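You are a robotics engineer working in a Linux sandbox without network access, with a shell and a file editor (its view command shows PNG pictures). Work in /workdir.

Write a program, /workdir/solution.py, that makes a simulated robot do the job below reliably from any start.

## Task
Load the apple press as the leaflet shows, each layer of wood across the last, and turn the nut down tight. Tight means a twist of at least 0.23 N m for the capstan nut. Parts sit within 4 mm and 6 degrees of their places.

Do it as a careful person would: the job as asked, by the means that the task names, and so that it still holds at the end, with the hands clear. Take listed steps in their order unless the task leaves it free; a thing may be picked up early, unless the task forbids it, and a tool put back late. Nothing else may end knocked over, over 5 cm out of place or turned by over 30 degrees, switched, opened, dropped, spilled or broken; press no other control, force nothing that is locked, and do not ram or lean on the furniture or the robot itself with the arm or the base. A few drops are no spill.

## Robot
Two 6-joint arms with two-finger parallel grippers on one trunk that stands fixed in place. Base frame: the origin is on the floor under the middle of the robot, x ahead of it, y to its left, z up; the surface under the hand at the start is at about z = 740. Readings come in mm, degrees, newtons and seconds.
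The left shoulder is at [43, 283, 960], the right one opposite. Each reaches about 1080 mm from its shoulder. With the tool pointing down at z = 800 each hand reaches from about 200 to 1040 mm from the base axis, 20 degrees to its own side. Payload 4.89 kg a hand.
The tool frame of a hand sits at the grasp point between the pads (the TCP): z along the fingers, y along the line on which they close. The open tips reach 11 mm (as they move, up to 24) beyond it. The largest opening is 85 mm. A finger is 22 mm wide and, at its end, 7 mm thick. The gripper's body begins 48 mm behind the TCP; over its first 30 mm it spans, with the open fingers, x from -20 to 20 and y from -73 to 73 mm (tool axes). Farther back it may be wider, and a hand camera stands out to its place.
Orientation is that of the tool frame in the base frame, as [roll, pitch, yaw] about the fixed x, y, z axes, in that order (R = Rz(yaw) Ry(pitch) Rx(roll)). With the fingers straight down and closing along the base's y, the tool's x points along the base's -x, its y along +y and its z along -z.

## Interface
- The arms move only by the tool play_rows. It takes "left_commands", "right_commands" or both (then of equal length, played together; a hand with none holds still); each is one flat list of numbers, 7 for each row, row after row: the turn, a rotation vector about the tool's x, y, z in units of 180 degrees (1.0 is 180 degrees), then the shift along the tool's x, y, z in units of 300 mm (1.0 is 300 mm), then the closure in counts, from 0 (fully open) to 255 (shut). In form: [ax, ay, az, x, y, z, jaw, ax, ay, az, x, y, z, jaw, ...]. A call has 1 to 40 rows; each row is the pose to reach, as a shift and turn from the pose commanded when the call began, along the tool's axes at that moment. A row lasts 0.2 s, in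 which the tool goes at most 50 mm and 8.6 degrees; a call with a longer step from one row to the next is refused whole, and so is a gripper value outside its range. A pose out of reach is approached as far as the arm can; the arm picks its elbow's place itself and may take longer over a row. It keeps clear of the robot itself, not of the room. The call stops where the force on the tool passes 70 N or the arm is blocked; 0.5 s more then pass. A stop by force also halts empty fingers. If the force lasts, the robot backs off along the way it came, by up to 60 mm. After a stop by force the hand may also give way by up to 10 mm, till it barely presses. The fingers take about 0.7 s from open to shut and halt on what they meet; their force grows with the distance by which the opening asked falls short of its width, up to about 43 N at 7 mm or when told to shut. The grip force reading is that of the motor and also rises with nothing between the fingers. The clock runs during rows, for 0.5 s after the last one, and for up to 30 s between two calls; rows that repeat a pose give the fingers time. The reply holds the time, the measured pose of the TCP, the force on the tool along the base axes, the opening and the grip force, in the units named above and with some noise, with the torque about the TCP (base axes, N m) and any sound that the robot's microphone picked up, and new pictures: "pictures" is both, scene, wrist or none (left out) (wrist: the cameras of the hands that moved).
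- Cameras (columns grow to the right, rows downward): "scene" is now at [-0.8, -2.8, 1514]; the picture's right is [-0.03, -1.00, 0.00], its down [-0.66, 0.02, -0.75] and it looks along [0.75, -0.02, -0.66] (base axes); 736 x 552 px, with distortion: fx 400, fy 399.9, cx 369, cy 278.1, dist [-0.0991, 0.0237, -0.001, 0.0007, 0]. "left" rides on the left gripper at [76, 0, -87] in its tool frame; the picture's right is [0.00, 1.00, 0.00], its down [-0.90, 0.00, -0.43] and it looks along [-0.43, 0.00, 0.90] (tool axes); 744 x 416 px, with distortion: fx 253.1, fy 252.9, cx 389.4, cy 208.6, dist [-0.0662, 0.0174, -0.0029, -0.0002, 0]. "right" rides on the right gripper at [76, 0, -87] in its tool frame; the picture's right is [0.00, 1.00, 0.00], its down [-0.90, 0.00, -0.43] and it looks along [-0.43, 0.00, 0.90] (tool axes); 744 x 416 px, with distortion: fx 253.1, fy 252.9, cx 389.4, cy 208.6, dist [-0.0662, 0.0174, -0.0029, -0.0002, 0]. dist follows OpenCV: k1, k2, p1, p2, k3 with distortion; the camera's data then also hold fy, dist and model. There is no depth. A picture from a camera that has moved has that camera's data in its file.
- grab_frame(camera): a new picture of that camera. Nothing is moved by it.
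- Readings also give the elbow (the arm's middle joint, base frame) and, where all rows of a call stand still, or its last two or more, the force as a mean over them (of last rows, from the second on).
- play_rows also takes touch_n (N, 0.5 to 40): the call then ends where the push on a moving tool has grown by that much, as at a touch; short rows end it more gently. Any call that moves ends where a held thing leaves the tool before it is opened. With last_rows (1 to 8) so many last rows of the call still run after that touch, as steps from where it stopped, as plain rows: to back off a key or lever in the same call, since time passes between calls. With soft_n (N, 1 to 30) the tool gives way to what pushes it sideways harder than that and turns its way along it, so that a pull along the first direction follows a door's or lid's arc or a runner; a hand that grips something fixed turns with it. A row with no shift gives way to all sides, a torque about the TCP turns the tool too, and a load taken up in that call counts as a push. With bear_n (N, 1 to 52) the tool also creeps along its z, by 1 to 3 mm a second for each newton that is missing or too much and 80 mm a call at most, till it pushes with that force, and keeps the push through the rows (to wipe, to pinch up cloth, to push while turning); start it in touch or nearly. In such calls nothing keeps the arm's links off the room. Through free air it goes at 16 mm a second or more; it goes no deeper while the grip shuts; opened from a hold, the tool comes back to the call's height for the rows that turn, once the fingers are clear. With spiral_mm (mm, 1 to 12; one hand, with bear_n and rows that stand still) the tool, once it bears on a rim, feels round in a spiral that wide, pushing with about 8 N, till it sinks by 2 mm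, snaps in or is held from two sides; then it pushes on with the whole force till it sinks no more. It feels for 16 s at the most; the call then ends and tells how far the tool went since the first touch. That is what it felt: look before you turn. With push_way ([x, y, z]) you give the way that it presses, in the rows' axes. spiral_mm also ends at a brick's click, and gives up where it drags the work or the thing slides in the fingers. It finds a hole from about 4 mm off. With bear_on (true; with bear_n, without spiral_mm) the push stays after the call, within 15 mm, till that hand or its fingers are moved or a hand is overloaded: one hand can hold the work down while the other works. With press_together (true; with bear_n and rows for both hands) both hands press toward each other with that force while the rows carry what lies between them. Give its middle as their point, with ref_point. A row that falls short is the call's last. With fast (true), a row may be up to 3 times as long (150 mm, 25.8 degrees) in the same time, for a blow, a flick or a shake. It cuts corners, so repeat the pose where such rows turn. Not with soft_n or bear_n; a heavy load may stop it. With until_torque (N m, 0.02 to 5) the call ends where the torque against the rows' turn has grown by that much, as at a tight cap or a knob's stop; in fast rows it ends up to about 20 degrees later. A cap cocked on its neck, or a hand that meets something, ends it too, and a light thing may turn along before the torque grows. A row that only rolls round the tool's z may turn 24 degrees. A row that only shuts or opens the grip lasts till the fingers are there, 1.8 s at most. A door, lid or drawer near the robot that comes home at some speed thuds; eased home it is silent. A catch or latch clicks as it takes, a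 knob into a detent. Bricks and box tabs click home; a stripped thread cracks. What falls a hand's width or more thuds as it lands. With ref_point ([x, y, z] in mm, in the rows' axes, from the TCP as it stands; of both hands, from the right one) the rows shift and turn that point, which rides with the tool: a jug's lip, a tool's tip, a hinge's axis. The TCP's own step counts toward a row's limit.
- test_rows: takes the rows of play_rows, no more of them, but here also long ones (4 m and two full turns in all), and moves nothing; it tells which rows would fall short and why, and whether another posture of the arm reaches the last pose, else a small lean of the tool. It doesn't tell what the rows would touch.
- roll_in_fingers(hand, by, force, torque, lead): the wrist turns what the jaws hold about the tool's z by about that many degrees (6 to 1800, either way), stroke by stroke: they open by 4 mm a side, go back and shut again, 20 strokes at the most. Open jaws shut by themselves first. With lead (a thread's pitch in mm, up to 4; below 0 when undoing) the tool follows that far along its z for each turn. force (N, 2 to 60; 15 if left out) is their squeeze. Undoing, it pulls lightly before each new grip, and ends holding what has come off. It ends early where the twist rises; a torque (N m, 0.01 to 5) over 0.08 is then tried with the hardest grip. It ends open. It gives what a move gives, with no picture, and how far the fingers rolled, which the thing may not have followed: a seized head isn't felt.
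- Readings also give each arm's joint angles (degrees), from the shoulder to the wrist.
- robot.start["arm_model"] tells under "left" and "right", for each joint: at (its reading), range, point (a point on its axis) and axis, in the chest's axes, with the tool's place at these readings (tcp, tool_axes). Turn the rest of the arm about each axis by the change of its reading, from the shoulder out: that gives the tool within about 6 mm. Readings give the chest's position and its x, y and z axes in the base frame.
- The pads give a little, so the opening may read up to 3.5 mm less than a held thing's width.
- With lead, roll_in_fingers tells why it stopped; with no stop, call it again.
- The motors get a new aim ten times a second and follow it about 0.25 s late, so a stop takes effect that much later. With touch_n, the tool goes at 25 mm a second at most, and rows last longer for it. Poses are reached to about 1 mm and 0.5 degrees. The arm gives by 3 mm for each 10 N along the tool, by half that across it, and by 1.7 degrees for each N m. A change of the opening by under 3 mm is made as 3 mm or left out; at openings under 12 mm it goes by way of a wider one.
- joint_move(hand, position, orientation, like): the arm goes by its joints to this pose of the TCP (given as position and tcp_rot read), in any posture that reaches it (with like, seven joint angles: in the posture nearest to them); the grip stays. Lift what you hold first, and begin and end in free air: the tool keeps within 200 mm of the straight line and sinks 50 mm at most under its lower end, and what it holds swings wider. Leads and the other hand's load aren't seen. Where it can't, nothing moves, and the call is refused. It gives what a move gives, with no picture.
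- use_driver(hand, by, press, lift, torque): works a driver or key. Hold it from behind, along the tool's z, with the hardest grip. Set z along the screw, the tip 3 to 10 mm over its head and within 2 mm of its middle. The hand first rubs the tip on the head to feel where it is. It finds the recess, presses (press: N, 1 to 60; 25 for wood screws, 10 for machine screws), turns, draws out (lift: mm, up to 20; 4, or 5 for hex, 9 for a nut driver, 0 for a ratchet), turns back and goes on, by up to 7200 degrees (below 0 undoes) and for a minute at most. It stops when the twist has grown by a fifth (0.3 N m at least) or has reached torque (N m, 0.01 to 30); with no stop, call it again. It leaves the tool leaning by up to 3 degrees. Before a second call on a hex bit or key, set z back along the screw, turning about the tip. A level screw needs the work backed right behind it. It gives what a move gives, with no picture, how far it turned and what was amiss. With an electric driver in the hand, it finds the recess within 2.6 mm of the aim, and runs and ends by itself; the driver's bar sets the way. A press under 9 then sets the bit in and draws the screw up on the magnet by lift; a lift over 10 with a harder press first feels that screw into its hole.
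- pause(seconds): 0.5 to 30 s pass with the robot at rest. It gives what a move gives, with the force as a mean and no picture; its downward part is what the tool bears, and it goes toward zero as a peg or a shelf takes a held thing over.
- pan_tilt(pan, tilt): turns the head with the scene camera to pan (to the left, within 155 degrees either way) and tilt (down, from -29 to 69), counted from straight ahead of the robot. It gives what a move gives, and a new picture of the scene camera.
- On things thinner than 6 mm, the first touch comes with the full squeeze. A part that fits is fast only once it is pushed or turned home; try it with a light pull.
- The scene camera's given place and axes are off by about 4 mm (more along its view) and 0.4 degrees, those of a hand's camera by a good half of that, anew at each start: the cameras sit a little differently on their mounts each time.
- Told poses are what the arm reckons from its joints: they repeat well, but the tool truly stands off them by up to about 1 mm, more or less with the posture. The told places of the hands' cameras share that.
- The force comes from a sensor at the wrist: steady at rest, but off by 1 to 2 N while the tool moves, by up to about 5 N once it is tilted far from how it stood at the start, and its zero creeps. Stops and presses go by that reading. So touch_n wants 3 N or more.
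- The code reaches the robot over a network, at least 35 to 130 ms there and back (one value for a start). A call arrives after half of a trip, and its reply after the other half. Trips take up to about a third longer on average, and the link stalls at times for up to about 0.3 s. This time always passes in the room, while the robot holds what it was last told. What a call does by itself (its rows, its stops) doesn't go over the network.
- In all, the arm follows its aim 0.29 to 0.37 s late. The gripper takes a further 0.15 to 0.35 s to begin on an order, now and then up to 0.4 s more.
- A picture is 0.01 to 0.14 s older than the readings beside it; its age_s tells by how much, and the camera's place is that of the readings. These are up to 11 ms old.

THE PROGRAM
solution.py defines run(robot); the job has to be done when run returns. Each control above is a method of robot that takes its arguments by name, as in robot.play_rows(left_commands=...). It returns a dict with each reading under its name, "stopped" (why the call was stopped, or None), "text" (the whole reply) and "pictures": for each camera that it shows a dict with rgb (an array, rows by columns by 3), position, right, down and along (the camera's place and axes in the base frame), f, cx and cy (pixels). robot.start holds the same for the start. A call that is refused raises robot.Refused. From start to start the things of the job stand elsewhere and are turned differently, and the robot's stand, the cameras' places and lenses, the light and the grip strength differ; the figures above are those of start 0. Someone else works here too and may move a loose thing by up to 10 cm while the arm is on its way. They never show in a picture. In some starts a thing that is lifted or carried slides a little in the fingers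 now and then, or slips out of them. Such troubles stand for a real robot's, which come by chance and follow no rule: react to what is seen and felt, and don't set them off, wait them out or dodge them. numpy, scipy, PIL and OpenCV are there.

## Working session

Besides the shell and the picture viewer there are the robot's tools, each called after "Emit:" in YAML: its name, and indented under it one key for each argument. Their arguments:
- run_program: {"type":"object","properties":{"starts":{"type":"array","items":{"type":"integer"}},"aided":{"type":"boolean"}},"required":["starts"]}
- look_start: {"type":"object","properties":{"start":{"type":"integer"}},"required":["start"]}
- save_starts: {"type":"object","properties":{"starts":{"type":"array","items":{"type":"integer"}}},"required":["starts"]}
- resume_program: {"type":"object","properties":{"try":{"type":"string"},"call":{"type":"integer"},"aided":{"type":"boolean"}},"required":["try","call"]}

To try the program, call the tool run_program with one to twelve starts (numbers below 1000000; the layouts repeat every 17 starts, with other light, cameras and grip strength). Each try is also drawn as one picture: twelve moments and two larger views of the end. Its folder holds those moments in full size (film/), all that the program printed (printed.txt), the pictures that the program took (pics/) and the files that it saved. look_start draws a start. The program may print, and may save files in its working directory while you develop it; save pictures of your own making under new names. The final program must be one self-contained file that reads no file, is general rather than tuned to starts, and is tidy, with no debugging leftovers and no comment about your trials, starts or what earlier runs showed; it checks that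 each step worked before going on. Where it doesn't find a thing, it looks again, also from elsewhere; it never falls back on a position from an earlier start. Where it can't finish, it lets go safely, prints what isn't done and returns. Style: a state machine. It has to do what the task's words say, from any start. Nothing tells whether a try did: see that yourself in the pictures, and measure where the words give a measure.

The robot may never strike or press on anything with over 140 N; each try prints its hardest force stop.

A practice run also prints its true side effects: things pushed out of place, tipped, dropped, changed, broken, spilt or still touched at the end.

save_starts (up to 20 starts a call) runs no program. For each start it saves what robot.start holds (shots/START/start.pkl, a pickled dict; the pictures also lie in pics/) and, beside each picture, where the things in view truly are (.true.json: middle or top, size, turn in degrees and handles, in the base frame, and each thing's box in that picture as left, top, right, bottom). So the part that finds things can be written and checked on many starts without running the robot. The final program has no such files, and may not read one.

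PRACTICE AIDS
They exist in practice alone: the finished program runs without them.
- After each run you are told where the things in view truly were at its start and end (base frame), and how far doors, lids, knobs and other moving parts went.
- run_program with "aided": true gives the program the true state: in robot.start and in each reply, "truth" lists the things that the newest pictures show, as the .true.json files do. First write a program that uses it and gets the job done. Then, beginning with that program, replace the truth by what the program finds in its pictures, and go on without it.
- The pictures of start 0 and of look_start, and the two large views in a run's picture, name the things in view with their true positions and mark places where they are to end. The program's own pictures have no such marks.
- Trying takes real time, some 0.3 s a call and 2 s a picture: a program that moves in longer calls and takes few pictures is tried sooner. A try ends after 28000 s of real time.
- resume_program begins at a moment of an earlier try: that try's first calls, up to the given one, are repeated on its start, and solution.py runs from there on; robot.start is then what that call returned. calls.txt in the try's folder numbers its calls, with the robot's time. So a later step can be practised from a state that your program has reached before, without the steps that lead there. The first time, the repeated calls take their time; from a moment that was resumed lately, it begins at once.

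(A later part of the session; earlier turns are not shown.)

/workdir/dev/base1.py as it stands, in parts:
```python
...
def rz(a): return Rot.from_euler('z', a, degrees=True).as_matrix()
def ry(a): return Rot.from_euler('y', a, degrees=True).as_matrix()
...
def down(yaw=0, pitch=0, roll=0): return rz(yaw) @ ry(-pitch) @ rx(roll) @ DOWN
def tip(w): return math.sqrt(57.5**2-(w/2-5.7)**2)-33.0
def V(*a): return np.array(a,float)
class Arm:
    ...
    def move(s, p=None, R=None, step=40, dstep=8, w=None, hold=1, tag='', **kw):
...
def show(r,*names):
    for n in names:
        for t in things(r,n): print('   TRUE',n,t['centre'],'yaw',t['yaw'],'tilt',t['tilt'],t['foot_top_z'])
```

Emit:
run_program:
  starts: [0,1,2,3,4,5,6,7,8,9,10,11]
  aided: true

```text
start 0: the program ran to its end; ended at 22 s after 10 calls; force stops 0; side effects: none; picture: runs/008_start0/film.png
truly, at the start (base frame, mm): apple press pan middle [729.0, -40.0, 840.0], turned -94.0 degrees; slatted cage middle [826.0, 389.0, 790.0], turned -90.0 degrees; pomace bag middle [650.0, 188.0, 766.0], turned -90.0 degrees; pomace bag middle [805.0, -390.0, 766.0], turned -90.0 degrees; half-moon board middle [575.0, 357.0, 762.0], turned -135.0 degrees; press block middle [810.0, -210.0, 761.0], turned -90.0 degrees; half-moon board middle [812.0, 201.0, 763.0], turned 175.0 degrees; press block middle [810.0, -270.0, 761.0], turned -90.0 degrees; cross beam middle [705.0, -250.0, 760.0], turned -90.0 degrees; iron washer middle [698.0, -353.0, 753.0], turned 48.0 degrees; capstan nut middle [559.0, -361.0, 755.0], turned 114.0 degrees; block board middle [730.0, -320.0, 749.0], turned -90.0 degrees; cage board middle [728.0, 260.0, 745.0], turned -90.0 degrees
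truly, at the end (base frame, mm): apple press pan middle [729.0, -40.0, 840.0], turned -94.0 degrees; slatted cage middle [826.0, 389.0, 790.0], turned -90.0 degrees; pomace bag middle [650.0, 188.0, 766.0], turned -90.0 degrees; pomace bag middle [805.0, -390.0, 766.0], turned -90.0 degrees; half-moon board middle [575.0, 357.0, 762.0], turned -135.0 degrees; press block middle [810.0, -210.0, 761.0], turned -90.0 degrees; half-moon board middle [812.0, 201.0, 763.0], turned 175.0 degrees; press block middle [810.0, -270.0, 761.0], turned -90.0 degrees; cross beam middle [705.0, -250.0, 760.0], turned -90.0 degrees; iron washer middle [698.0, -353.0, 753.0], turned 48.0 degrees; capstan nut middle [559.0, -361.0, 755.0], turned 114.0 degrees; cage board middle [728.0, 260.0, 745.0], turned -90.0 degrees; block board middle [730.0, -320.0, 749.0], turned -90.0 degrees

start 1: the program ran to its end; ended at 21 s after 10 calls; force stops 0; side effects: none; picture: runs/008_start1/film.png
truly, at the start (base frame, mm): apple press pan middle [813.0, -37.0, 840.0], turned 86.0 degrees; slatted cage middle [860.0, 366.0, 792.0], turned -86.0 degrees; pomace bag middle [709.0, 185.0, 766.0], turned -88.0 degrees; pomace bag middle [807.0, -391.0, 766.0], turned -172.0 degrees; half-moon board middle [641.0, 348.0, 763.0], turned 174.0 degrees; press block middle [860.0, -210.0, 761.0], turned -90.0 degrees; half-moon board middle [935.0, 212.0, 762.0], turned 158.0 degrees; press block middle [836.0, -274.0, 761.0], turned 83.0 degrees; cross beam middle [755.0, -250.0, 760.0], turned -90.0 degrees; iron washer middle [693.0, -351.0, 753.0], turned 127.0 degrees; capstan nut middle [680.0, -250.0, 765.0], turned -90.0 degrees; block board middle [780.0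, -320.0, 749.0], turned -90.0 degrees; cage board middle [783.0, 259.0, 745.0], turned -88.0 degrees
truly, at the end (base frame, mm): apple press pan middle [813.0, -37.0, 840.0], turned 86.0 degrees; slatted cage middle [860.0, 366.0, 792.0], turned -86.0 degrees; pomace bag middle [709.0, 185.0, 766.0], turned -88.0 degrees; pomace bag middle [807.0, -391.0, 766.0], turned -172.0 degrees; half-moon board middle [641.0, 348.0, 763.0], turned 174.0 degrees; press block middle [860.0, -210.0, 761.0], turned -90.0 degrees; half-moon board middle [935.0, 212.0, 762.0], turned 158.0 degrees; press block middle [836.0, -274.0, 761.0], turned 83.0 degrees; cross beam middle [755.0, -250.0, 760.0], turned -90.0 degrees; iron washer middle [693.0, -351.0, 753.0], turned 127.0 degrees; capstan nut middle [680.0, -250.0, 765.0], turned -90.0 degrees

start 2: the program ran to its end; ended at 22 s after 10 calls; force stops 0; side effects: none; picture: runs/008_start2/film.png
truly, at the start (base frame, mm): apple press pan middle [773.0, -162.0, 840.0], turned -93.0 degrees; slatted cage middle [776.0, 223.0, 792.0], turned 9.0 degrees; pomace bag middle [653.0, 38.0, 766.0], turned -90.0 degrees; pomace bag middle [807.0, -570.0, 766.0], turned 23.0 degrees; half-moon board middle [617.0, 183.0, 763.0], turned -86.0 degrees; press block middle [810.0, -360.0, 761.0], turned -90.0 degrees; half-moon board middle [806.0, 19.0, 763.0], turned 180.0 degrees; press block middle [810.0, -420.0, 761.0], turned -90.0 degrees; cross beam middle [649.0, -365.0, 760.0], turned -72.0 degrees; iron washer middle [642.0, -464.0, 753.0], turned -159.0 degrees; capstan nut middle [545.0, -553.0, 755.0], turned -126.0 degrees; cage board middle [730.0, 110.0, 745.0], turned -90.0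 degrees; block board middle [730.0, -470.0, 749.0], turned -90.0 degrees
truly, at the end (base frame, mm): apple press pan middle [773.0, -162.0, 840.0], turned -93.0 degrees; slatted cage middle [776.0, 223.0, 792.0], turned 9.0 degrees; pomace bag middle [653.0, 38.0, 766.0], turned -90.0 degrees; pomace bag middle [807.0, -570.0, 766.0], turned 23.0 degrees; half-moon board middle [617.0, 183.0, 763.0], turned -86.0 degrees; press block middle [810.0, -360.0, 761.0], turned -90.0 degrees; half-moon board middle [806.0, 19.0, 763.0], turned 180.0 degrees; press block middle [810.0, -420.0, 761.0], turned -90.0 degrees; cross beam middle [649.0, -365.0, 760.0], turned -72.0 degrees; iron washer middle [642.0, -464.0, 753.0], turned -159.0 degrees; capstan nut middle [545.0, -553.0, 755.0], turned -126.0 degrees; cage board middle [730.0, 110.0, 745.0], turned -90.0 degrees

start 3: the program ran to its end; ended at 22 s after 10 calls; force stops 0; side effects: none; picture: runs/008_start3/film.png
truly, at the start (base frame, mm): apple press pan middle [781.0, -94.0, 840.0], turned 179.0 degrees; slatted cage middle [904.0, 334.0, 789.0], turned -101.0 degrees; pomace bag middle [701.0, 132.0, 766.0], turned -89.0 degrees; pomace bag middle [855.0, -440.0, 766.0], turned -90.0 degrees; half-moon board middle [633.0, 295.0, 763.0], turned -40.0 degrees; press block middle [860.0, -260.0, 761.0], turned -90.0 degrees; half-moon board middle [939.0, 133.0, 761.0], turned -174.0 degrees; press block middle [860.0, -320.0, 761.0], turned -90.0 degrees; cross beam middle [698.0, -366.0, 760.0], turned -166.0 degrees; iron washer middle [720.0, -454.0, 759.0], turned 39.0 degrees; capstan nut middle [677.0, -249.0, 765.0], turned -7.0 degrees; cage board middle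 [776.0, 206.0, 745.0], turned -89.0 degrees; block board middle [780.0, -370.0, 749.0], turned -90.0 degrees
truly, at the end (base frame, mm): apple press pan middle [781.0, -94.0, 840.0], turned 179.0 degrees; slatted cage middle [904.0, 334.0, 789.0], turned -101.0 degrees; pomace bag middle [701.0, 132.0, 766.0], turned -89.0 degrees; pomace bag middle [855.0, -440.0, 766.0], turned -90.0 degrees; half-moon board middle [633.0, 295.0, 763.0], turned -40.0 degrees; press block middle [860.0, -260.0, 761.0], turned -90.0 degrees; half-moon board middle [939.0, 133.0, 761.0], turned -174.0 degrees; press block middle [860.0, -320.0, 761.0], turned -90.0 degrees; cross beam middle [698.0, -366.0, 760.0], turned -166.0 degrees; iron washer middle [720.0, -454.0, 759.0], turned 39.0 degrees; capstan nut middle [677.0, -249.0, 765.0], turned -7.0 degrees; cage board middle [776.0, 206.0, 745.0], turned -89.0 degrees

start 4: the program ran to its end; ended at 22 s after 10 calls; force stops 0; side effects: none; picture: runs/008_start4/film.png
truly, at the start (base frame, mm): apple press pan middle [602.0, -36.0, 840.0], turned -82.0 degrees; slatted cage middle [738.0, 366.0, 791.0], turned -79.0 degrees; pomace bag middle [553.0, 188.0, 766.0], turned -90.0 degrees; pomace bag middle [705.0, -390.0, 766.0], turned -90.0 degrees; half-moon board middle [538.0, 332.0, 763.0], turned -90.0 degrees; press block middle [794.0, -194.0, 751.0], turned -1.0 degrees; half-moon board middle [743.0, 161.0, 763.0], turned -12.0 degrees; press block middle [710.0, -270.0, 761.0], turned -90.0 degrees; cross beam middle [605.0, -250.0, 760.0], turned -90.0 degrees; iron washer middle [522.0, -448.0, 753.0], turned -48.0 degrees; capstan nut middle [516.0, -309.0, 765.0],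 turned 47.0 degrees; block board middle [630.0, -320.0, 749.0], turned -90.0 degrees; cage board middle [630.0, 260.0, 745.0], turned -90.0 degrees; apple press leaflet middle [930.0, -410.0, 873.0], turned -90.0 degrees
truly, at the end (base frame, mm): apple press pan middle [602.0, -36.0, 840.0], turned -82.0 degrees; slatted cage middle [738.0, 366.0, 791.0], turned -79.0 degrees; pomace bag middle [553.0, 188.0, 766.0], turned -90.0 degrees; pomace bag middle [705.0, -390.0, 766.0], turned -90.0 degrees; half-moon board middle [538.0, 332.0, 763.0], turned -90.0 degrees; press block middle [794.0, -194.0, 751.0], turned -1.0 degrees; half-moon board middle [743.0, 161.0, 763.0], turned -12.0 degrees; press block middle [710.0, -270.0, 761.0], turned -90.0 degrees; cross beam middle [605.0, -250.0, 760.0], turned -90.0 degrees; iron washer middle [522.0, -448.0, 753.0], turned -48.0 degrees; capstan nut middle [516.0, -309.0, 765.0], turned 47.0 degrees; cage board middle [630.0, 260.0, 745.0], turned -90.0 degrees; block board middle [630.0, -320.0, 749.0], turned -90.0 degrees

start 5: the program ran to its end; ended at 25 s after 10 calls; force stops 0; side effects: none; picture: runs/008_start5/film.png
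truly, at the start (base frame, mm): apple press pan middle [756.0, -66.0, 840.0], turned 94.0 degrees; slatted cage middle [826.0, 322.0, 792.0], turned 54.0 degrees; pomace bag middle [703.0, 138.0, 766.0], turned -90.0 degrees; pomace bag middle [844.0, -480.0, 766.0], turned -28.0 degrees; half-moon board middle [656.0, 299.0, 763.0], turned -84.0 degrees; press block middle [861.0, -259.0, 761.0], turned -90.0 degrees; half-moon board middle [856.0, 119.0, 763.0], turned 180.0 degrees; press block middle [880.0, -316.0, 761.0], turned -102.0 degrees; cross beam middle [756.0, -299.0, 760.0], turned -90.0 degrees; iron washer middle [702.0, -468.0, 758.0], turned 154.0 degrees; capstan nut middle [665.0, -333.0, 765.0], turned 115.0 degrees; cage board middle [780.0, 210.0, 745.0], turned -90.0 degrees; block board middle [781.0, -369.0, 749.0], turned -90.0 degrees
truly, at the end (base frame, mm): apple press pan middle [756.0, -66.0, 840.0], turned 94.0 degrees; slatted cage middle [826.0, 322.0, 792.0], turned 54.0 degrees; pomace bag middle [703.0, 138.0, 766.0], turned -90.0 degrees; pomace bag middle [844.0, -480.0, 766.0], turned -28.0 degrees; half-moon board middle [656.0, 299.0, 763.0], turned -84.0 degrees; press block middle [861.0, -259.0, 761.0], turned -90.0 degrees; half-moon board middle [856.0, 119.0, 763.0], turned 180.0 degrees; press block middle [880.0, -316.0, 761.0], turned -102.0 degrees; cross beam middle [756.0, -299.0, 760.0], turned -90.0 degrees; iron washer middle [702.0, -468.0, 758.0], turned 154.0 degrees; capstan nut middle [665.0, -333.0, 765.0], turned 115.0 degrees

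start 6: the program ran to its end; ended at 21 s after 10 calls; force stops 0; side effects: none; picture: runs/008_start6/film.png
truly, at the start (base frame, mm): apple press pan middle [855.0, -30.0, 840.0], turned -94.0 degrees; slatted cage middle [868.0, 362.0, 792.0], turned 5.0 degrees; pomace bag middle [757.0, 177.0, 766.0], turned 85.0 degrees; pomace bag middle [898.0, -382.0, 766.0], turned -88.0 degrees; half-moon board middle [706.0, 370.0, 763.0], turned 57.0 degrees; press block middle [896.0, -202.0, 761.0], turned -88.0 degrees; half-moon board middle [967.0, 166.0, 763.0], turned 28.0 degrees; press block middle [899.0, -262.0, 761.0], turned -88.0 degrees; cross beam middle [769.0, -245.0, 760.0], turned -91.0 degrees; iron washer middle [797.0, -392.0, 753.0], turned 7.0 degrees; capstan nut middle [660.0, -362.0, 755.0], turned 38.0 degrees; cage board middle [830.0, 260.0, 745.0], turned -90.0 degrees
truly, at the end (base frame, mm): apple press pan middle [855.0, -30.0, 840.0], turned -94.0 degrees; slatted cage middle [868.0, 362.0, 792.0], turned 5.0 degrees; pomace bag middle [757.0, 177.0, 766.0], turned 85.0 degrees; pomace bag middle [898.0, -382.0, 766.0], turned -88.0 degrees; half-moon board middle [706.0, 370.0, 763.0], turned 57.0 degrees; press block middle [896.0, -202.0, 761.0], turned -88.0 degrees; half-moon board middle [967.0, 166.0, 763.0], turned 28.0 degrees; press block middle [899.0, -262.0, 761.0], turned -88.0 degrees; cross beam middle [769.0, -245.0, 760.0], turned -91.0 degrees; iron washer middle [797.0, -392.0, 753.0], turned 7.0 degrees; capstan nut middle [660.0, -362.0, 755.0], turned 38.0 degrees

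start 7: the program ran to its end; ended at 22 s after 10 calls; force stops 0; side effects: none; picture: runs/008_start7/film.png
truly, at the start (base frame, mm): apple press pan middle [717.0, -68.0, 840.0], turned -89.0 degrees; slatted cage middle [805.0, 324.0, 792.0], turned -95.0 degrees; pomace bag middle [653.0, 138.0, 766.0], turned -90.0 degrees; pomace bag middle [805.0, -440.0, 766.0], turned -90.0 degrees; half-moon board middle [569.0, 283.0, 760.0], turned 82.0 degrees; press block middle [810.0, -260.0, 761.0], turned -90.0 degrees; half-moon board middle [849.0, 153.0, 763.0], turned -18.0 degrees; press block middle [810.0, -320.0, 761.0], turned -90.0 degrees; cross beam middle [638.0, -332.0, 760.0], turned -34.0 degrees; iron washer middle [665.0, -425.0, 759.0], turned 28.0 degrees; capstan nut middle [551.0, -421.0, 755.0], turned 161.0 degrees; block board middle [730.0, -370.0, 749.0], turned -90.0 degrees; cage board middle [730.0, 210.0, 745.0], turned -90.0 degrees; apple press leaflet middle [1000.0, -468.0, 873.0], turned -87.0 degrees
truly, at the end (base frame, mm): apple press pan middle [717.0, -68.0, 840.0], turned -89.0 degrees; slatted cage middle [805.0, 324.0, 792.0], turned -95.0 degrees; pomace bag middle [653.0, 138.0, 766.0], turned -90.0 degrees; pomace bag middle [805.0, -440.0, 766.0], turned -90.0 degrees; half-moon board middle [569.0, 283.0, 760.0], turned 82.0 degrees; press block middle [810.0, -260.0, 761.0], turned -90.0 degrees; half-moon board middle [849.0, 153.0, 763.0], turned -18.0 degrees; press block middle [810.0, -320.0, 761.0], turned -90.0 degrees; cross beam middle [638.0, -332.0, 760.0], turned -34.0 degrees; iron washer middle [665.0, -425.0, 759.0], turned 28.0 degrees; capstan nut middle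 [551.0, -421.0, 755.0], turned 161.0 degrees; cage board middle [730.0, 210.0, 745.0], turned -90.0 degrees

start 8: the program ran to its end; ended at 21 s after 10 calls; force stops 0; side effects: none; picture: runs/008_start8/film.png
truly, at the start (base frame, mm): apple press pan middle [780.0, -80.0, 840.0], turned -90.0 degrees; slatted cage middle [784.0, 325.0, 792.0], turned 92.0 degrees; pomace bag middle [768.0, 117.0, 766.0], turned -5.0 degrees; pomace bag middle [856.0, -454.0, 766.0], turned 119.0 degrees; half-moon board middle [619.0, 286.0, 760.0], turned 78.0 degrees; press block middle [860.0, -260.0, 761.0], turned -90.0 degrees; half-moon board middle [918.0, 247.0, 763.0], turned 84.0 degrees; press block middle [825.0, -315.0, 761.0], turned 64.0 degrees; cross beam middle [701.0, -372.0, 760.0], turned 29.0 degrees; iron washer middle [945.0, -306.0, 748.0], turned 91.0 degrees; capstan nut middle [679.0, -263.0, 765.0], turned -108.0 degrees; block board middle [780.0, -370.0, 749.0], turned -90.0 degrees; cage board middle [780.0, 210.0, 745.0], turned -90.0 degrees
truly, at the end (base frame, mm): apple press pan middle [780.0, -80.0, 840.0], turned -90.0 degrees; slatted cage middle [784.0, 325.0, 792.0], turned 92.0 degrees; pomace bag middle [768.0, 117.0, 766.0], turned -5.0 degrees; pomace bag middle [856.0, -454.0, 766.0], turned 119.0 degrees; half-moon board middle [619.0, 286.0, 760.0], turned 78.0 degrees; press block middle [860.0, -260.0, 761.0], turned -90.0 degrees; half-moon board middle [918.0, 247.0, 763.0], turned 84.0 degrees; press block middle [825.0, -315.0, 761.0], turned 64.0 degrees; cross beam middle [701.0, -372.0, 760.0], turned 29.0 degrees; iron washer middle [945.0, -306.0, 748.0], turned 91.0 degrees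; capstan nut middle [679.0, -263.0, 765.0], turned -108.0 degrees

start 9: the program ran to its end; ended at 22 s after 10 calls; force stops 0; side effects: none; picture: runs/008_start9/film.png
truly, at the start (base frame, mm): apple press pan middle [692.0, -133.0, 840.0], turned -12.0 degrees; slatted cage middle [839.0, 261.0, 792.0], turned 79.0 degrees; pomace bag middle [703.0, 88.0, 766.0], turned -90.0 degrees; pomace bag middle [855.0, -490.0, 766.0], turned -90.0 degrees; half-moon board middle [624.0, 275.0, 762.0], turned -5.0 degrees; press block middle [860.0, -310.0, 761.0], turned -90.0 degrees; half-moon board middle [908.0, 38.0, 763.0], turned 80.0 degrees; press block middle [912.0, -376.0, 761.0], turned -114.0 degrees; cross beam middle [758.0, -339.0, 760.0], turned -74.0 degrees; iron washer middle [747.0, -487.0, 753.0], turned 82.0 degrees; capstan nut middle [680.0, -350.0, 765.0], turned -90.0 degrees; block board middle [780.0, -420.0, 749.0], turned -90.0 degrees; cage board middle [780.0, 160.0, 745.0], turned -90.0 degrees
truly, at the end (base frame, mm): apple press pan middle [692.0, -133.0, 840.0], turned -12.0 degrees; slatted cage middle [839.0, 261.0, 792.0], turned 79.0 degrees; pomace bag middle [703.0, 88.0, 766.0], turned -90.0 degrees; pomace bag middle [855.0, -490.0, 766.0], turned -90.0 degrees; half-moon board middle [624.0, 275.0, 762.0], turned -5.0 degrees; press block middle [860.0, -310.0, 761.0], turned -90.0 degrees; half-moon board middle [908.0, 38.0, 763.0], turned 80.0 degrees; press block middle [912.0, -376.0, 761.0], turned -114.0 degrees; cross beam middle [758.0, -339.0, 760.0], turned -74.0 degrees; iron washer middle [747.0, -487.0, 753.0], turned 82.0 degrees; capstan nut middle [680.0, -350.0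, 765.0], turned -90.0 degrees

start 10: the program ran to its end; ended at 21 s after 10 calls; force stops 0; side effects: none; picture: runs/008_start10/film.png
truly, at the start (base frame, mm): apple press pan middle [740.0, 30.0, 840.0], turned 90.0 degrees; slatted cage middle [648.0, -377.0, 790.0], turned -33.0 degrees; pomace bag middle [847.0, -188.0, 766.0], turned 90.0 degrees; pomace bag middle [695.0, 390.0, 766.0], turned 90.0 degrees; half-moon board middle [929.0, -363.0, 761.0], turned 179.0 degrees; press block middle [714.0, 199.0, 761.0], turned -87.0 degrees; half-moon board middle [643.0, -163.0, 763.0], turned -40.0 degrees; press block middle [635.0, 282.0, 761.0], turned -96.0 degrees; cross beam middle [794.0, 278.0, 760.0], turned -91.0 degrees; iron washer middle [829.0, 443.0, 753.0], turned 166.0 degrees; capstan nut middle [882.0, 297.0, 765.0], turned 48.0 degrees; apple press leaflet middle [470.0, 415.0, 873.0], turned 90.0 degrees; cage board middle [770.0, -260.0, 745.0], turned 90.0 degrees; block board middle [770.0, 320.0, 749.0], turned 90.0 degrees; small red t-shirt middle [489.0, 21.0, 772.0], its own corners (two of the hem, then the upper outer ends) [[574.0, 35.0, 742.0], [497.0, 17.0, 741.0], [441.0, 119.0, 741.0], [546.0, -53.0, 741.0]], the middle of its top edge [399.0, 48.0, 742.0], 21% lying open
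truly, at the end (base frame, mm): apple press pan middle [740.0, 30.0, 840.0], turned 90.0 degrees; slatted cage middle [648.0, -377.0, 790.0], turned -33.0 degrees; pomace bag middle [847.0, -188.0, 766.0], turned 90.0 degrees; pomace bag middle [695.0, 390.0, 766.0], turned 90.0 degrees; half-moon board middle [929.0, -363.0, 761.0], turned 179.0 degrees; press block middle [714.0, 199.0, 761.0], turned -87.0 degrees; half-moon board middle [643.0, -163.0, 763.0], turned -40.0 degrees; press block middle [635.0, 282.0, 761.0], turned -96.0 degrees; cross beam middle [794.0, 278.0, 760.0], turned -91.0 degrees; iron washer middle [829.0, 443.0, 753.0], turned 166.0 degrees; capstan nut middle [882.0, 297.0, 765.0], turned 48.0 degrees; small red t-shirt middle [489.0, 21.0, 772.0], its own corners (two of the hem, then the upper outer ends) [[574.0, 35.0, 742.0], [497.0, 17.0, 741.0], [441.0, 119.0, 741.0], [546.0, -53.0, 741.0]], the middle of its top edge [399.0, 48.0, 742.0], 21% lying open; apple press leaflet middle [470.0, 415.0, 873.0], turned 90.0 degrees

start 11: the program ran to its end; ended at 21 s after 10 calls; force stops 0; side effects: none; picture: runs/008_start11/film.png
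truly, at the start (base frame, mm): apple press pan middle [651.0, -75.0, 840.0], turned 85.0 degrees; slatted cage middle [766.0, 316.0, 792.0], turned -83.0 degrees; pomace bag middle [603.0, 138.0, 766.0], turned -90.0 degrees; pomace bag middle [745.0, -469.0, 766.0], turned 63.0 degrees; half-moon board middle [567.0, 295.0, 763.0], turned -81.0 degrees; press block middle [767.0, -254.0, 761.0], turned -93.0 degrees; half-moon board middle [814.0, 98.0, 763.0], turned -175.0 degrees; press block middle [765.0, -314.0, 761.0], turned -93.0 degrees; cross beam middle [661.0, -289.0, 760.0], turned -93.0 degrees; iron washer middle [588.0, -475.0, 753.0], turned 109.0 degrees; capstan nut middle [583.0, -346.0, 765.0], turned 122.0 degrees; block board middle [683.0, -360.0, 749.0], turned -93.0 degrees; cage board middle [680.0, 210.0, 745.0], turned -90.0 degrees; apple press leaflet middle [956.0, -459.0, 873.0], turned -91.0 degrees
truly, at the end (base frame, mm): apple press pan middle [651.0, -75.0, 840.0], turned 85.0 degrees; slatted cage middle [766.0, 316.0, 792.0], turned -83.0 degrees; pomace bag middle [603.0, 138.0, 766.0], turned -90.0 degrees; pomace bag middle [745.0, -469.0, 766.0], turned 63.0 degrees; half-moon board middle [567.0, 295.0, 763.0], turned -81.0 degrees; press block middle [767.0, -254.0, 761.0], turned -93.0 degrees; half-moon board middle [814.0, 98.0, 763.0], turned -175.0 degrees; press block middle [765.0, -314.0, 761.0], turned -93.0 degrees; cross beam middle [661.0, -289.0, 760.0], turned -93.0 degrees; iron washer middle [588.0, -475.0, 753.0], turned 109.0 degrees; capstan nut middle [583.0, -346.0, 765.0], turned 122.0 degrees; cage board middle [680.0, 210.0, 745.0], turned -90.0 degrees; block board middle [683.0, -360.0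, 749.0], turned -93.0 degrees
```

Emit:
run_program:
  starts: [12,13,14,15,16]
  aided: true

```text
start 12: the program ran to its end; ended at 22 s after 10 calls; force stops 0; side effects: none; picture: runs/009_start12/film.png
truly, at the start (base frame, mm): apple press pan middle [791.0, -64.0, 840.0], turned -92.0 degrees; slatted cage middle [948.0, 263.0, 790.0], turned -77.0 degrees; pomace bag middle [703.0, 138.0, 766.0], turned -90.0 degrees; pomace bag middle [858.0, -440.0, 766.0], turned -90.0 degrees; half-moon board middle [688.0, 282.0, 763.0], turned -90.0 degrees; press block middle [880.0, -252.0, 761.0], turned 127.0 degrees; half-moon board middle [856.0, 119.0, 763.0], turned 180.0 degrees; press block middle [844.0, -348.0, 761.0], turned 89.0 degrees; cross beam middle [758.0, -300.0, 760.0], turned -90.0 degrees; iron washer middle [716.0, -483.0, 753.0], turned -30.0 degrees; capstan nut middle [680.0, -251.0, 765.0], turned 124.0 degrees; block board middle [783.0, -370.0, 749.0], turned -90.0 degrees; cage board middle [780.0, 210.0, 745.0], turned -90.0 degrees
truly, at the end (base frame, mm): apple press pan middle [791.0, -64.0, 840.0], turned -92.0 degrees; slatted cage middle [948.0, 263.0, 790.0], turned -77.0 degrees; pomace bag middle [703.0, 138.0, 766.0], turned -90.0 degrees; pomace bag middle [858.0, -440.0, 766.0], turned -90.0 degrees; half-moon board middle [688.0, 282.0, 763.0], turned -90.0 degrees; press block middle [880.0, -252.0, 761.0], turned 127.0 degrees; half-moon board middle [856.0, 119.0, 763.0], turned 180.0 degrees; press block middle [844.0, -348.0, 761.0], turned 89.0 degrees; cross beam middle [758.0, -300.0, 760.0], turned -90.0 degrees; iron washer middle [716.0, -483.0, 753.0], turned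 -30.0 degrees; capstan nut middle [680.0, -251.0, 765.0], turned 124.0 degrees

start 13: the program ran to its end; ended at 21 s after 10 calls; force stops 0; side effects: none; picture: runs/009_start13/film.png
truly, at the start (base frame, mm): apple press pan middle [834.0, -29.0, 840.0], turned -95.0 degrees; slatted cage middle [937.0, 375.0, 790.0], turned -9.0 degrees; pomace bag middle [753.0, 188.0, 766.0], turned -90.0 degrees; pomace bag middle [887.0, -433.0, 766.0], turned -8.0 degrees; half-moon board middle [738.0, 332.0, 763.0], turned -90.0 degrees; press block middle [899.0, -198.0, 761.0], turned -81.0 degrees; half-moon board middle [981.0, 180.0, 762.0], turned -138.0 degrees; press block middle [964.0, -282.0, 761.0], turned -150.0 degrees; cross beam middle [805.0, -250.0, 760.0], turned -90.0 degrees; iron washer middle [766.0, -394.0, 761.0], turned 162.0 degrees; capstan nut middle [730.0, -250.0, 765.0], turned -90.0 degrees; cage board middle [830.0, 260.0, 745.0], turned -90.0 degrees; block board middle [830.0, -320.0, 749.0], turned -90.0 degrees
truly, at the end (base frame, mm): apple press pan middle [834.0, -29.0, 840.0], turned -95.0 degrees; slatted cage middle [937.0, 375.0, 790.0], turned -9.0 degrees; pomace bag middle [753.0, 188.0, 766.0], turned -90.0 degrees; pomace bag middle [887.0, -433.0, 766.0], turned -8.0 degrees; half-moon board middle [738.0, 332.0, 763.0], turned -90.0 degrees; press block middle [899.0, -198.0, 761.0], turned -81.0 degrees; half-moon board middle [981.0, 180.0, 762.0], turned -138.0 degrees; press block middle [964.0, -282.0, 761.0], turned -150.0 degrees; cross beam middle [805.0, -250.0, 760.0], turned -90.0 degrees; iron washer middle [766.0, -394.0, 761.0], turned 162.0 degrees; capstan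 nut middle [730.0, -250.0, 765.0], turned -90.0 degrees

start 14: the program ran to its end; ended at 21 s after 10 calls; force stops 0; side effects: none; picture: runs/009_start14/film.png
truly, at the start (base frame, mm): apple press pan middle [770.0, 27.0, 840.0], turned -84.0 degrees; slatted cage middle [807.0, 403.0, 792.0], turned -93.0 degrees; pomace bag middle [652.0, 237.0, 766.0], turned -91.0 degrees; pomace bag middle [800.0, -334.0, 766.0], turned -90.0 degrees; half-moon board middle [581.0, 389.0, 762.0], turned -58.0 degrees; press block middle [861.0, -145.0, 761.0], turned -64.0 degrees; half-moon board middle [805.0, 216.0, 763.0], turned 179.0 degrees; press block middle [762.0, -193.0, 761.0], turned -164.0 degrees; cross beam middle [700.0, -194.0, 760.0], turned -90.0 degrees; iron washer middle [673.0, -326.0, 759.0], turned 96.0 degrees; capstan nut middle [615.0, -165.0, 765.0], turned -161.0 degrees; block board middle [725.0, -264.0, 749.0], turned -90.0 degrees; cage board middle [730.0, 308.0, 745.0], turned -91.0 degrees
truly, at the end (base frame, mm): apple press pan middle [770.0, 27.0, 840.0], turned -84.0 degrees; slatted cage middle [807.0, 403.0, 792.0], turned -93.0 degrees; pomace bag middle [652.0, 237.0, 766.0], turned -91.0 degrees; pomace bag middle [800.0, -334.0, 766.0], turned -90.0 degrees; half-moon board middle [581.0, 389.0, 762.0], turned -58.0 degrees; press block middle [861.0, -145.0, 761.0], turned -64.0 degrees; half-moon board middle [805.0, 216.0, 763.0], turned 179.0 degrees; press block middle [762.0, -193.0, 761.0], turned -164.0 degrees; cross beam middle [700.0, -194.0, 760.0], turned -90.0 degrees; iron washer middle [673.0, -326.0, 759.0], turned 96.0 degrees; capstan nut middle [615.0, -165.0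, 765.0], turned -161.0 degrees; block board middle [725.0, -264.0, 749.0], turned -90.0 degrees; cage board middle [730.0, 308.0, 745.0], turned -91.0 degrees

start 15: the program ran to its end; ended at 21 s after 10 calls; force stops 0; side effects: none; picture: runs/009_start15/film.png
truly, at the start (base frame, mm): apple press pan middle [837.0, -22.0, 840.0], turned -86.0 degrees; slatted cage middle [984.0, 359.0, 789.0], turned -49.0 degrees; pomace bag middle [753.0, 188.0, 766.0], turned -90.0 degrees; pomace bag middle [894.0, -433.0, 766.0], turned -75.0 degrees; half-moon board middle [738.0, 332.0, 763.0], turned -90.0 degrees; press block middle [938.0, -228.0, 761.0], turned -95.0 degrees; half-moon board middle [933.0, 172.0, 763.0], turned -11.0 degrees; press block middle [906.0, -314.0, 761.0], turned 95.0 degrees; cross beam middle [801.0, -219.0, 760.0], turned 55.0 degrees; iron washer middle [763.0, -378.0, 761.0], turned 167.0 degrees; capstan nut middle [667.0, -380.0, 755.0], turned 131.0 degrees; cage board middle [830.0, 260.0, 745.0], turned -90.0 degrees
truly, at the end (base frame, mm): apple press pan middle [837.0, -22.0, 840.0], turned -86.0 degrees; slatted cage middle [984.0, 359.0, 789.0], turned -49.0 degrees; pomace bag middle [753.0, 188.0, 766.0], turned -90.0 degrees; pomace bag middle [894.0, -433.0, 766.0], turned -75.0 degrees; half-moon board middle [738.0, 332.0, 763.0], turned -90.0 degrees; press block middle [938.0, -228.0, 761.0], turned -95.0 degrees; half-moon board middle [933.0, 172.0, 763.0], turned -11.0 degrees; press block middle [906.0, -314.0, 761.0], turned 95.0 degrees; cross beam middle [801.0, -219.0, 760.0], turned 55.0 degrees; iron washer middle [763.0, -378.0, 761.0], turned 167.0 degrees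; capstan nut middle [667.0, -380.0, 755.0], turned 131.0 degrees

start 16: the program ran to its end; ended at 21 s after 10 calls; force stops 0; side effects: none; picture: runs/009_start16/film.png
truly, at the start (base frame, mm): apple press pan middle [809.0, -79.0, 840.0], turned -95.0 degrees; slatted cage middle [939.0, 302.0, 789.0], turned 166.0 degrees; pomace bag middle [703.0, 138.0, 766.0], turned -90.0 degrees; pomace bag middle [855.0, -440.0, 766.0], turned -90.0 degrees; half-moon board middle [674.0, 306.0, 763.0], turned -36.0 degrees; press block middle [801.0, -238.0, 761.0], turned -78.0 degrees; half-moon board middle [901.0, 103.0, 763.0], turned 170.0 degrees; press block middle [831.0, -323.0, 761.0], turned 66.0 degrees; cross beam middle [947.0, -281.0, 755.0], turned 85.0 degrees; iron washer middle [718.0, -406.0, 758.0], turned 74.0 degrees; capstan nut middle [680.0, -300.0, 765.0], turned -90.0 degrees; cage board middle [780.0, 210.0, 745.0], turned -90.0 degrees; block board middle [780.0, -370.0, 749.0], turned -90.0 degrees
truly, at the end (base frame, mm): apple press pan middle [809.0, -79.0, 840.0], turned -95.0 degrees; slatted cage middle [939.0, 302.0, 789.0], turned 166.0 degrees; pomace bag middle [703.0, 138.0, 766.0], turned -90.0 degrees; pomace bag middle [855.0, -440.0, 766.0], turned -90.0 degrees; half-moon board middle [674.0, 306.0, 763.0], turned -36.0 degrees; press block middle [801.0, -238.0, 761.0], turned -78.0 degrees; half-moon board middle [901.0, 103.0, 763.0], turned 170.0 degrees; press block middle [831.0, -323.0, 761.0], turned 66.0 degrees; cross beam middle [947.0, -281.0, 755.0], turned 85.0 degrees; iron washer middle [718.0, -406.0, 758.0], turned 74.0 degrees; capstan nut middle [680.0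, -300.0, 765.0], turned -90.0 degrees
```

```bash
cd /workdir; cat dev/base1.py > solution.py; cat >> solution.py <<'E'
def T(p,R): 
    M=np.eye(4);M[:3,:3]=R;M[:3,3]=p;return M
def go(a,M,**k): return a.move(M[:3,3],M[:3,:3],**k)
def up(M,d): M=M.copy();M[2,3]+=d;return M
def back(M,d): M=M.copy();M[:3,3]-=d*M[:3,2];return M
def grasp(tipmid,R,w): return T(V(*tipmid)-R[:,2]*tip(w),R)
def run(robot):
    R = Arm(robot, 'right'); L = Arm(robot, 'left')
    pan=V(651,-75,0); PY=-95
    def job(a,name,P,G,wo,wr,Q,over=None,last=False):
        g=P@G; q=Q@G
        go(a,up(g,150),w=wo,hold=0); go(a,back(g,40)); go(a,g,step=10,touch_n=5,pictures='wrist')
        a.move(w=0,hold=2)
        r=go(a,up(g,30),step=10,hold=3,pictures='both'); show(r,name)
        h=955-Q[2,3]
        go(a,up(g,955-P[2,3]),hold=0)
        r=go(a,up(q,h),hold=3,pictures='both'); show(r,name)
        r=go(a,up(q,-2),step=5,touch_n=5,hold=0,pictures='both'); show(r,name)
        if last: return
        a.move(w=a.w+wr,hold=3)
        a.move(a.p-a.R[:,2]*30,step=10)
        r=a.move([a.p[0],a.p[1],990],pictures='both'); show(r,name)
    parkL=lambda:L.move([520,330,1050],down()); parkR=lambda:R.move([520,-400,1050],down())
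    parkR()
    job(L,'pomace bag',T([603,138,750],rz(0)),grasp((0,41,14),down(0,0,-18),46),60,4,T(pan+[0,6,780],rz(0))); parkL()
    job(R,'pomace bag',T([745,-469,750],rz(0)),grasp((0,-41,14),down(0,0,18),46),60,4,T(pan+[0,-6,813],rz(0)))
    R.move([651,-75-100,990],down(0,0,18),w=0)
    G=grasp(pan+[0,-100,826],down(0,0,18),0); go(R,G)
    r=go(R,grasp(pan+[0,-72,826],down(0,0,18),0),step=3,pictures='both',hold=3); show(r,'pomace bag')
    go(R,G); go(R,up(G,150)); parkR()
    job(L,'slatted cage',T([766,316,750],rz(-83+180)),grasp((71,0,68),down(-90),9),28,10,T(pan+[0,0,780],rz(85))); parkL()
    Gh=lambda s:grasp((s*18,32,17.5),ry(s*30)@down(0 if s>0 else 180)@np.eye(3),16)
    job(L,'half-moon board',T(V(567,295,750)-rz(-81)@[0,31.5,0],rz(-81)),Gh(-1),30,6,T(pan+rz(PY)@[0,1,846],rz(PY))); parkL()
    job(L,'half-moon board',T(V(814,98,750)-rz(-175)@[0,31.5,0],rz(-175)),Gh(1),30,6,T(pan+rz(PY+180)@[0,1,846],rz(PY+180))); parkL()
    Gb=grasp((-24,0,7),down(0,15),22)
    job(R,'press block',T([767,-254,750],rz(-3)),Gb,40,6,T(pan+rz(PY+90)@[0,30,872],rz(PY+90))); parkR()
    job(R,'press block',T([765,-314,750],rz(-3)),Gb,40,6,T(pan+rz(PY+90)@[0,-30,872],rz(PY+90))); parkR()
    job(R,'cross beam',T([661,-289,750],rz(87)),grasp((0,0,4),down(),34),52,6,T(pan+[0,0,894],rz(PY+180))); parkR()
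    job(R,'iron washer',T([588,-475,750],rz(0)),grasp((0,0,1.5),down(),41),56,8,T(pan+[0,0,914],rz(0))); parkR()
    job(R,'capstan nut',T([583,-346,750],rz(-58)),grasp((0,0,6),down(),30),48,8,T(pan+[0,0,921],rz(90)),last=True)
E
```

```text
(no output)
```

Emit:
run_program:
  starts: [11]
  aided: true

```text
start 11: the program ran to its end; ended at 280 s after 122 calls; force stops 0; side effects: ap nut is still touched; picture: runs/010_start11/film.png
truly, at the start (base frame, mm): apple press pan middle [651.0, -75.0, 840.0], turned 85.0 degrees; slatted cage middle [766.0, 316.0, 792.0], turned -83.0 degrees; pomace bag middle [603.0, 138.0, 766.0], turned -90.0 degrees; pomace bag middle [745.0, -469.0, 766.0], turned 63.0 degrees; half-moon board middle [567.0, 295.0, 763.0], turned -81.0 degrees; press block middle [767.0, -254.0, 761.0], turned -93.0 degrees; half-moon board middle [814.0, 98.0, 763.0], turned -175.0 degrees; press block middle [765.0, -314.0, 761.0], turned -93.0 degrees; cross beam middle [661.0, -289.0, 760.0], turned -93.0 degrees; iron washer middle [588.0, -475.0, 753.0], turned 109.0 degrees; capstan nut middle [583.0, -346.0, 765.0], turned 122.0 degrees; block board middle [683.0, -360.0, 749.0], turned -93.0 degrees; cage board middle [680.0, 210.0, 745.0], turned -90.0 degrees; apple press leaflet middle [956.0, -459.0, 873.0], turned -91.0 degrees
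truly, at the end (base frame, mm): apple press pan middle [651.0, -75.0, 840.0], turned 85.0 degrees; slatted cage middle [652.0, -74.0, 822.0], turned -97.0 degrees; pomace bag middle [651.0, -73.0, 796.0], turned -92.0 degrees; pomace bag middle [651.0, -75.0, 829.0], turned 64.0 degrees; half-moon board middle [684.0, -76.0, 859.0], turned -95.0 degrees; press block middle [652.0, -45.0, 874.0], turned -95.0 degrees; half-moon board middle [779.0, 46.0, 759.0], turned 170.0 degrees; press block middle [647.0, -105.0, 874.0], turned -95.0 degrees; cross beam middle [651.0, -75.0, 901.0], turned -95.0 degrees; iron washer middle [588.0, -475.0, 753.0], turned 109.0 degrees; capstan nut middle [651.0, -75.0, 948.0], turned -90.0 degrees; cage board middle [680.0, 210.0, 745.0], turned -90.0 degrees; small red t-shirt middle [961.0, -71.0, 772.0], its own corners (two of the hem, then the upper outer ends) [[876.0, -86.0, 742.0], [953.0, -67.0, 741.0], [1009.0, -170.0, 741.0], [904.0, 3.0, 741.0]], the middle of its top edge [1051.0, -99.0, 742.0], 21% lying open; block board middle [683.0, -360.0, 749.0], turned -93.0 degrees
-475.0, 753.0] yaw 109.0 tilt 0 [750.0, 757.0]
r  to [651.  -75.  936.1] at [651.5 -74.6 963.8] [179.9, -0.2, 180.0] F [-0.4, -0.3, 1.1] T [0.04, -0.04, 0.06] w 0.0 28.4 t 253.0 stopped in row 5 (right hand): the force on the tool changed by as much as was asked; the commanded pose now lies on the row's line, as far along as the tool got
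   TRUE iron washer [588.0, -475.0, 753.0] yaw 109.0 tilt 0 [750.0, 757.0]
r  to [651.5 -74.6 963.8] at [651.5 -74.7 963.9] [179.9, -0.2, 180.0] F [-0.35, -0.56, 0.59] T [0.04, -0.03, 0.06] w 8.1 0.2 t 254.9
r  to [651.6 -74.8 993.9] at [651.2 -74.8 993.3] [179.9, -0.2, 180.0] F [-0.1, 0.3, -0.9] T [-0.06, -0.01, 0.02] w 8.1 0.0 t 256.7
r  to [651.2 -74.8 990. ] at [651.  -74.5 990.3] [179.9, -0.2, 180.0] F [-0.1, 0.1, -0.2] T [-0.02, -0.01, 0.03] w 8.1 0.1 t 257.8
   TRUE iron washer [588.0, -475.0, 753.0] yaw 109.0 tilt 0 [750.0, 757.0]
r  to [ 520. -400. 1050.] at [ 520.6 -400.4 1050.8] [-179.9, -0.1, -180.0] F [-0.4, 0.1, -0.1] T [-0.02, -0.05, 0.04] w 8.1 0.0 t 260.6
r  to [ 583.  -346.   929.7] at [ 582.5 -346.   929.5] [179.9, 0.3, 121.9] F [-0.5, -0.1, -0.1] T [0.02, -0.05, 0.04] w 48.0 0.1 t 262.9
r  to [ 583.  -346.   819.7] at [ 583.1 -346.   819.8] [-180.0, 0.1, 122.0] F [-0.3, 0.0, -0.1] T [0.0, -0.04, 0.04] w 48.0 0.0 t 264.5
r  to [ 583.  -346.   779.7] at [ 582.7 -345.8  780.1] [179.7, -0.3, 122.0] F [-0.1, -0.1, 0.0] T [0.0, -0.03, 0.03] w 48.0 0.1 t 267.0
r  to [ 582.7 -345.8  780.1] at [ 582.7 -345.8  780.1] [179.7, -0.3, 122.0] F [-0.16, -0.1, 0.16] T [0.01, -0.03, 0.04] w 30.4 39.5 t 269.4
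r  to [ 583.  -346.   809.7] at [ 583.  -346.1  809.1] [-179.9, 0.0, 122.0] F [-0.22, -0.21, -2.09] T [0.05, 0.01, 0.03] w 30.4 40.0 t 271.3
   TRUE capstan nut [583.0, -346.0, 794.0] yaw 122.0 tilt 1 [779.0, 810.0]
r  to [ 583.  -346.   984.7] at [ 583.4 -345.1  985.1] [-179.9, 0.0, 122.0] F [-0.1, -0.3, -2.2] T [0.04, 0.0, 0.04] w 30.4 39.5 t 273.1
r  to [651.  -75.  984.7] at [650.9 -75.1 984.3] [179.8, 0.0, -90.2] F [-0.36, -0.07, -1.87] T [0.06, -0.07, 0.03] w 30.4 39.8 t 278.2
   TRUE capstan nut [651.0, -75.0, 969.0] yaw -90.0 tilt 0 [954.0, 985.0]
r  to [651.  -75.  948.7] at [651.5 -75.2 962.6] [179.8, 0.0, -89.7] F [-0.4, -0.3, -1.6] T [0.02, -0.03, 0.03] w 30.4 39.6 t 280.2 stopped in row 7 (right hand): the force on the tool changed by as much as was asked; the commanded pose now lies on the row's line, as far along as the tool got
   TRUE capstan nut [651.0, -75.0, 948.0] yaw -90.0 tilt 0 [933.0, 963.0]
```

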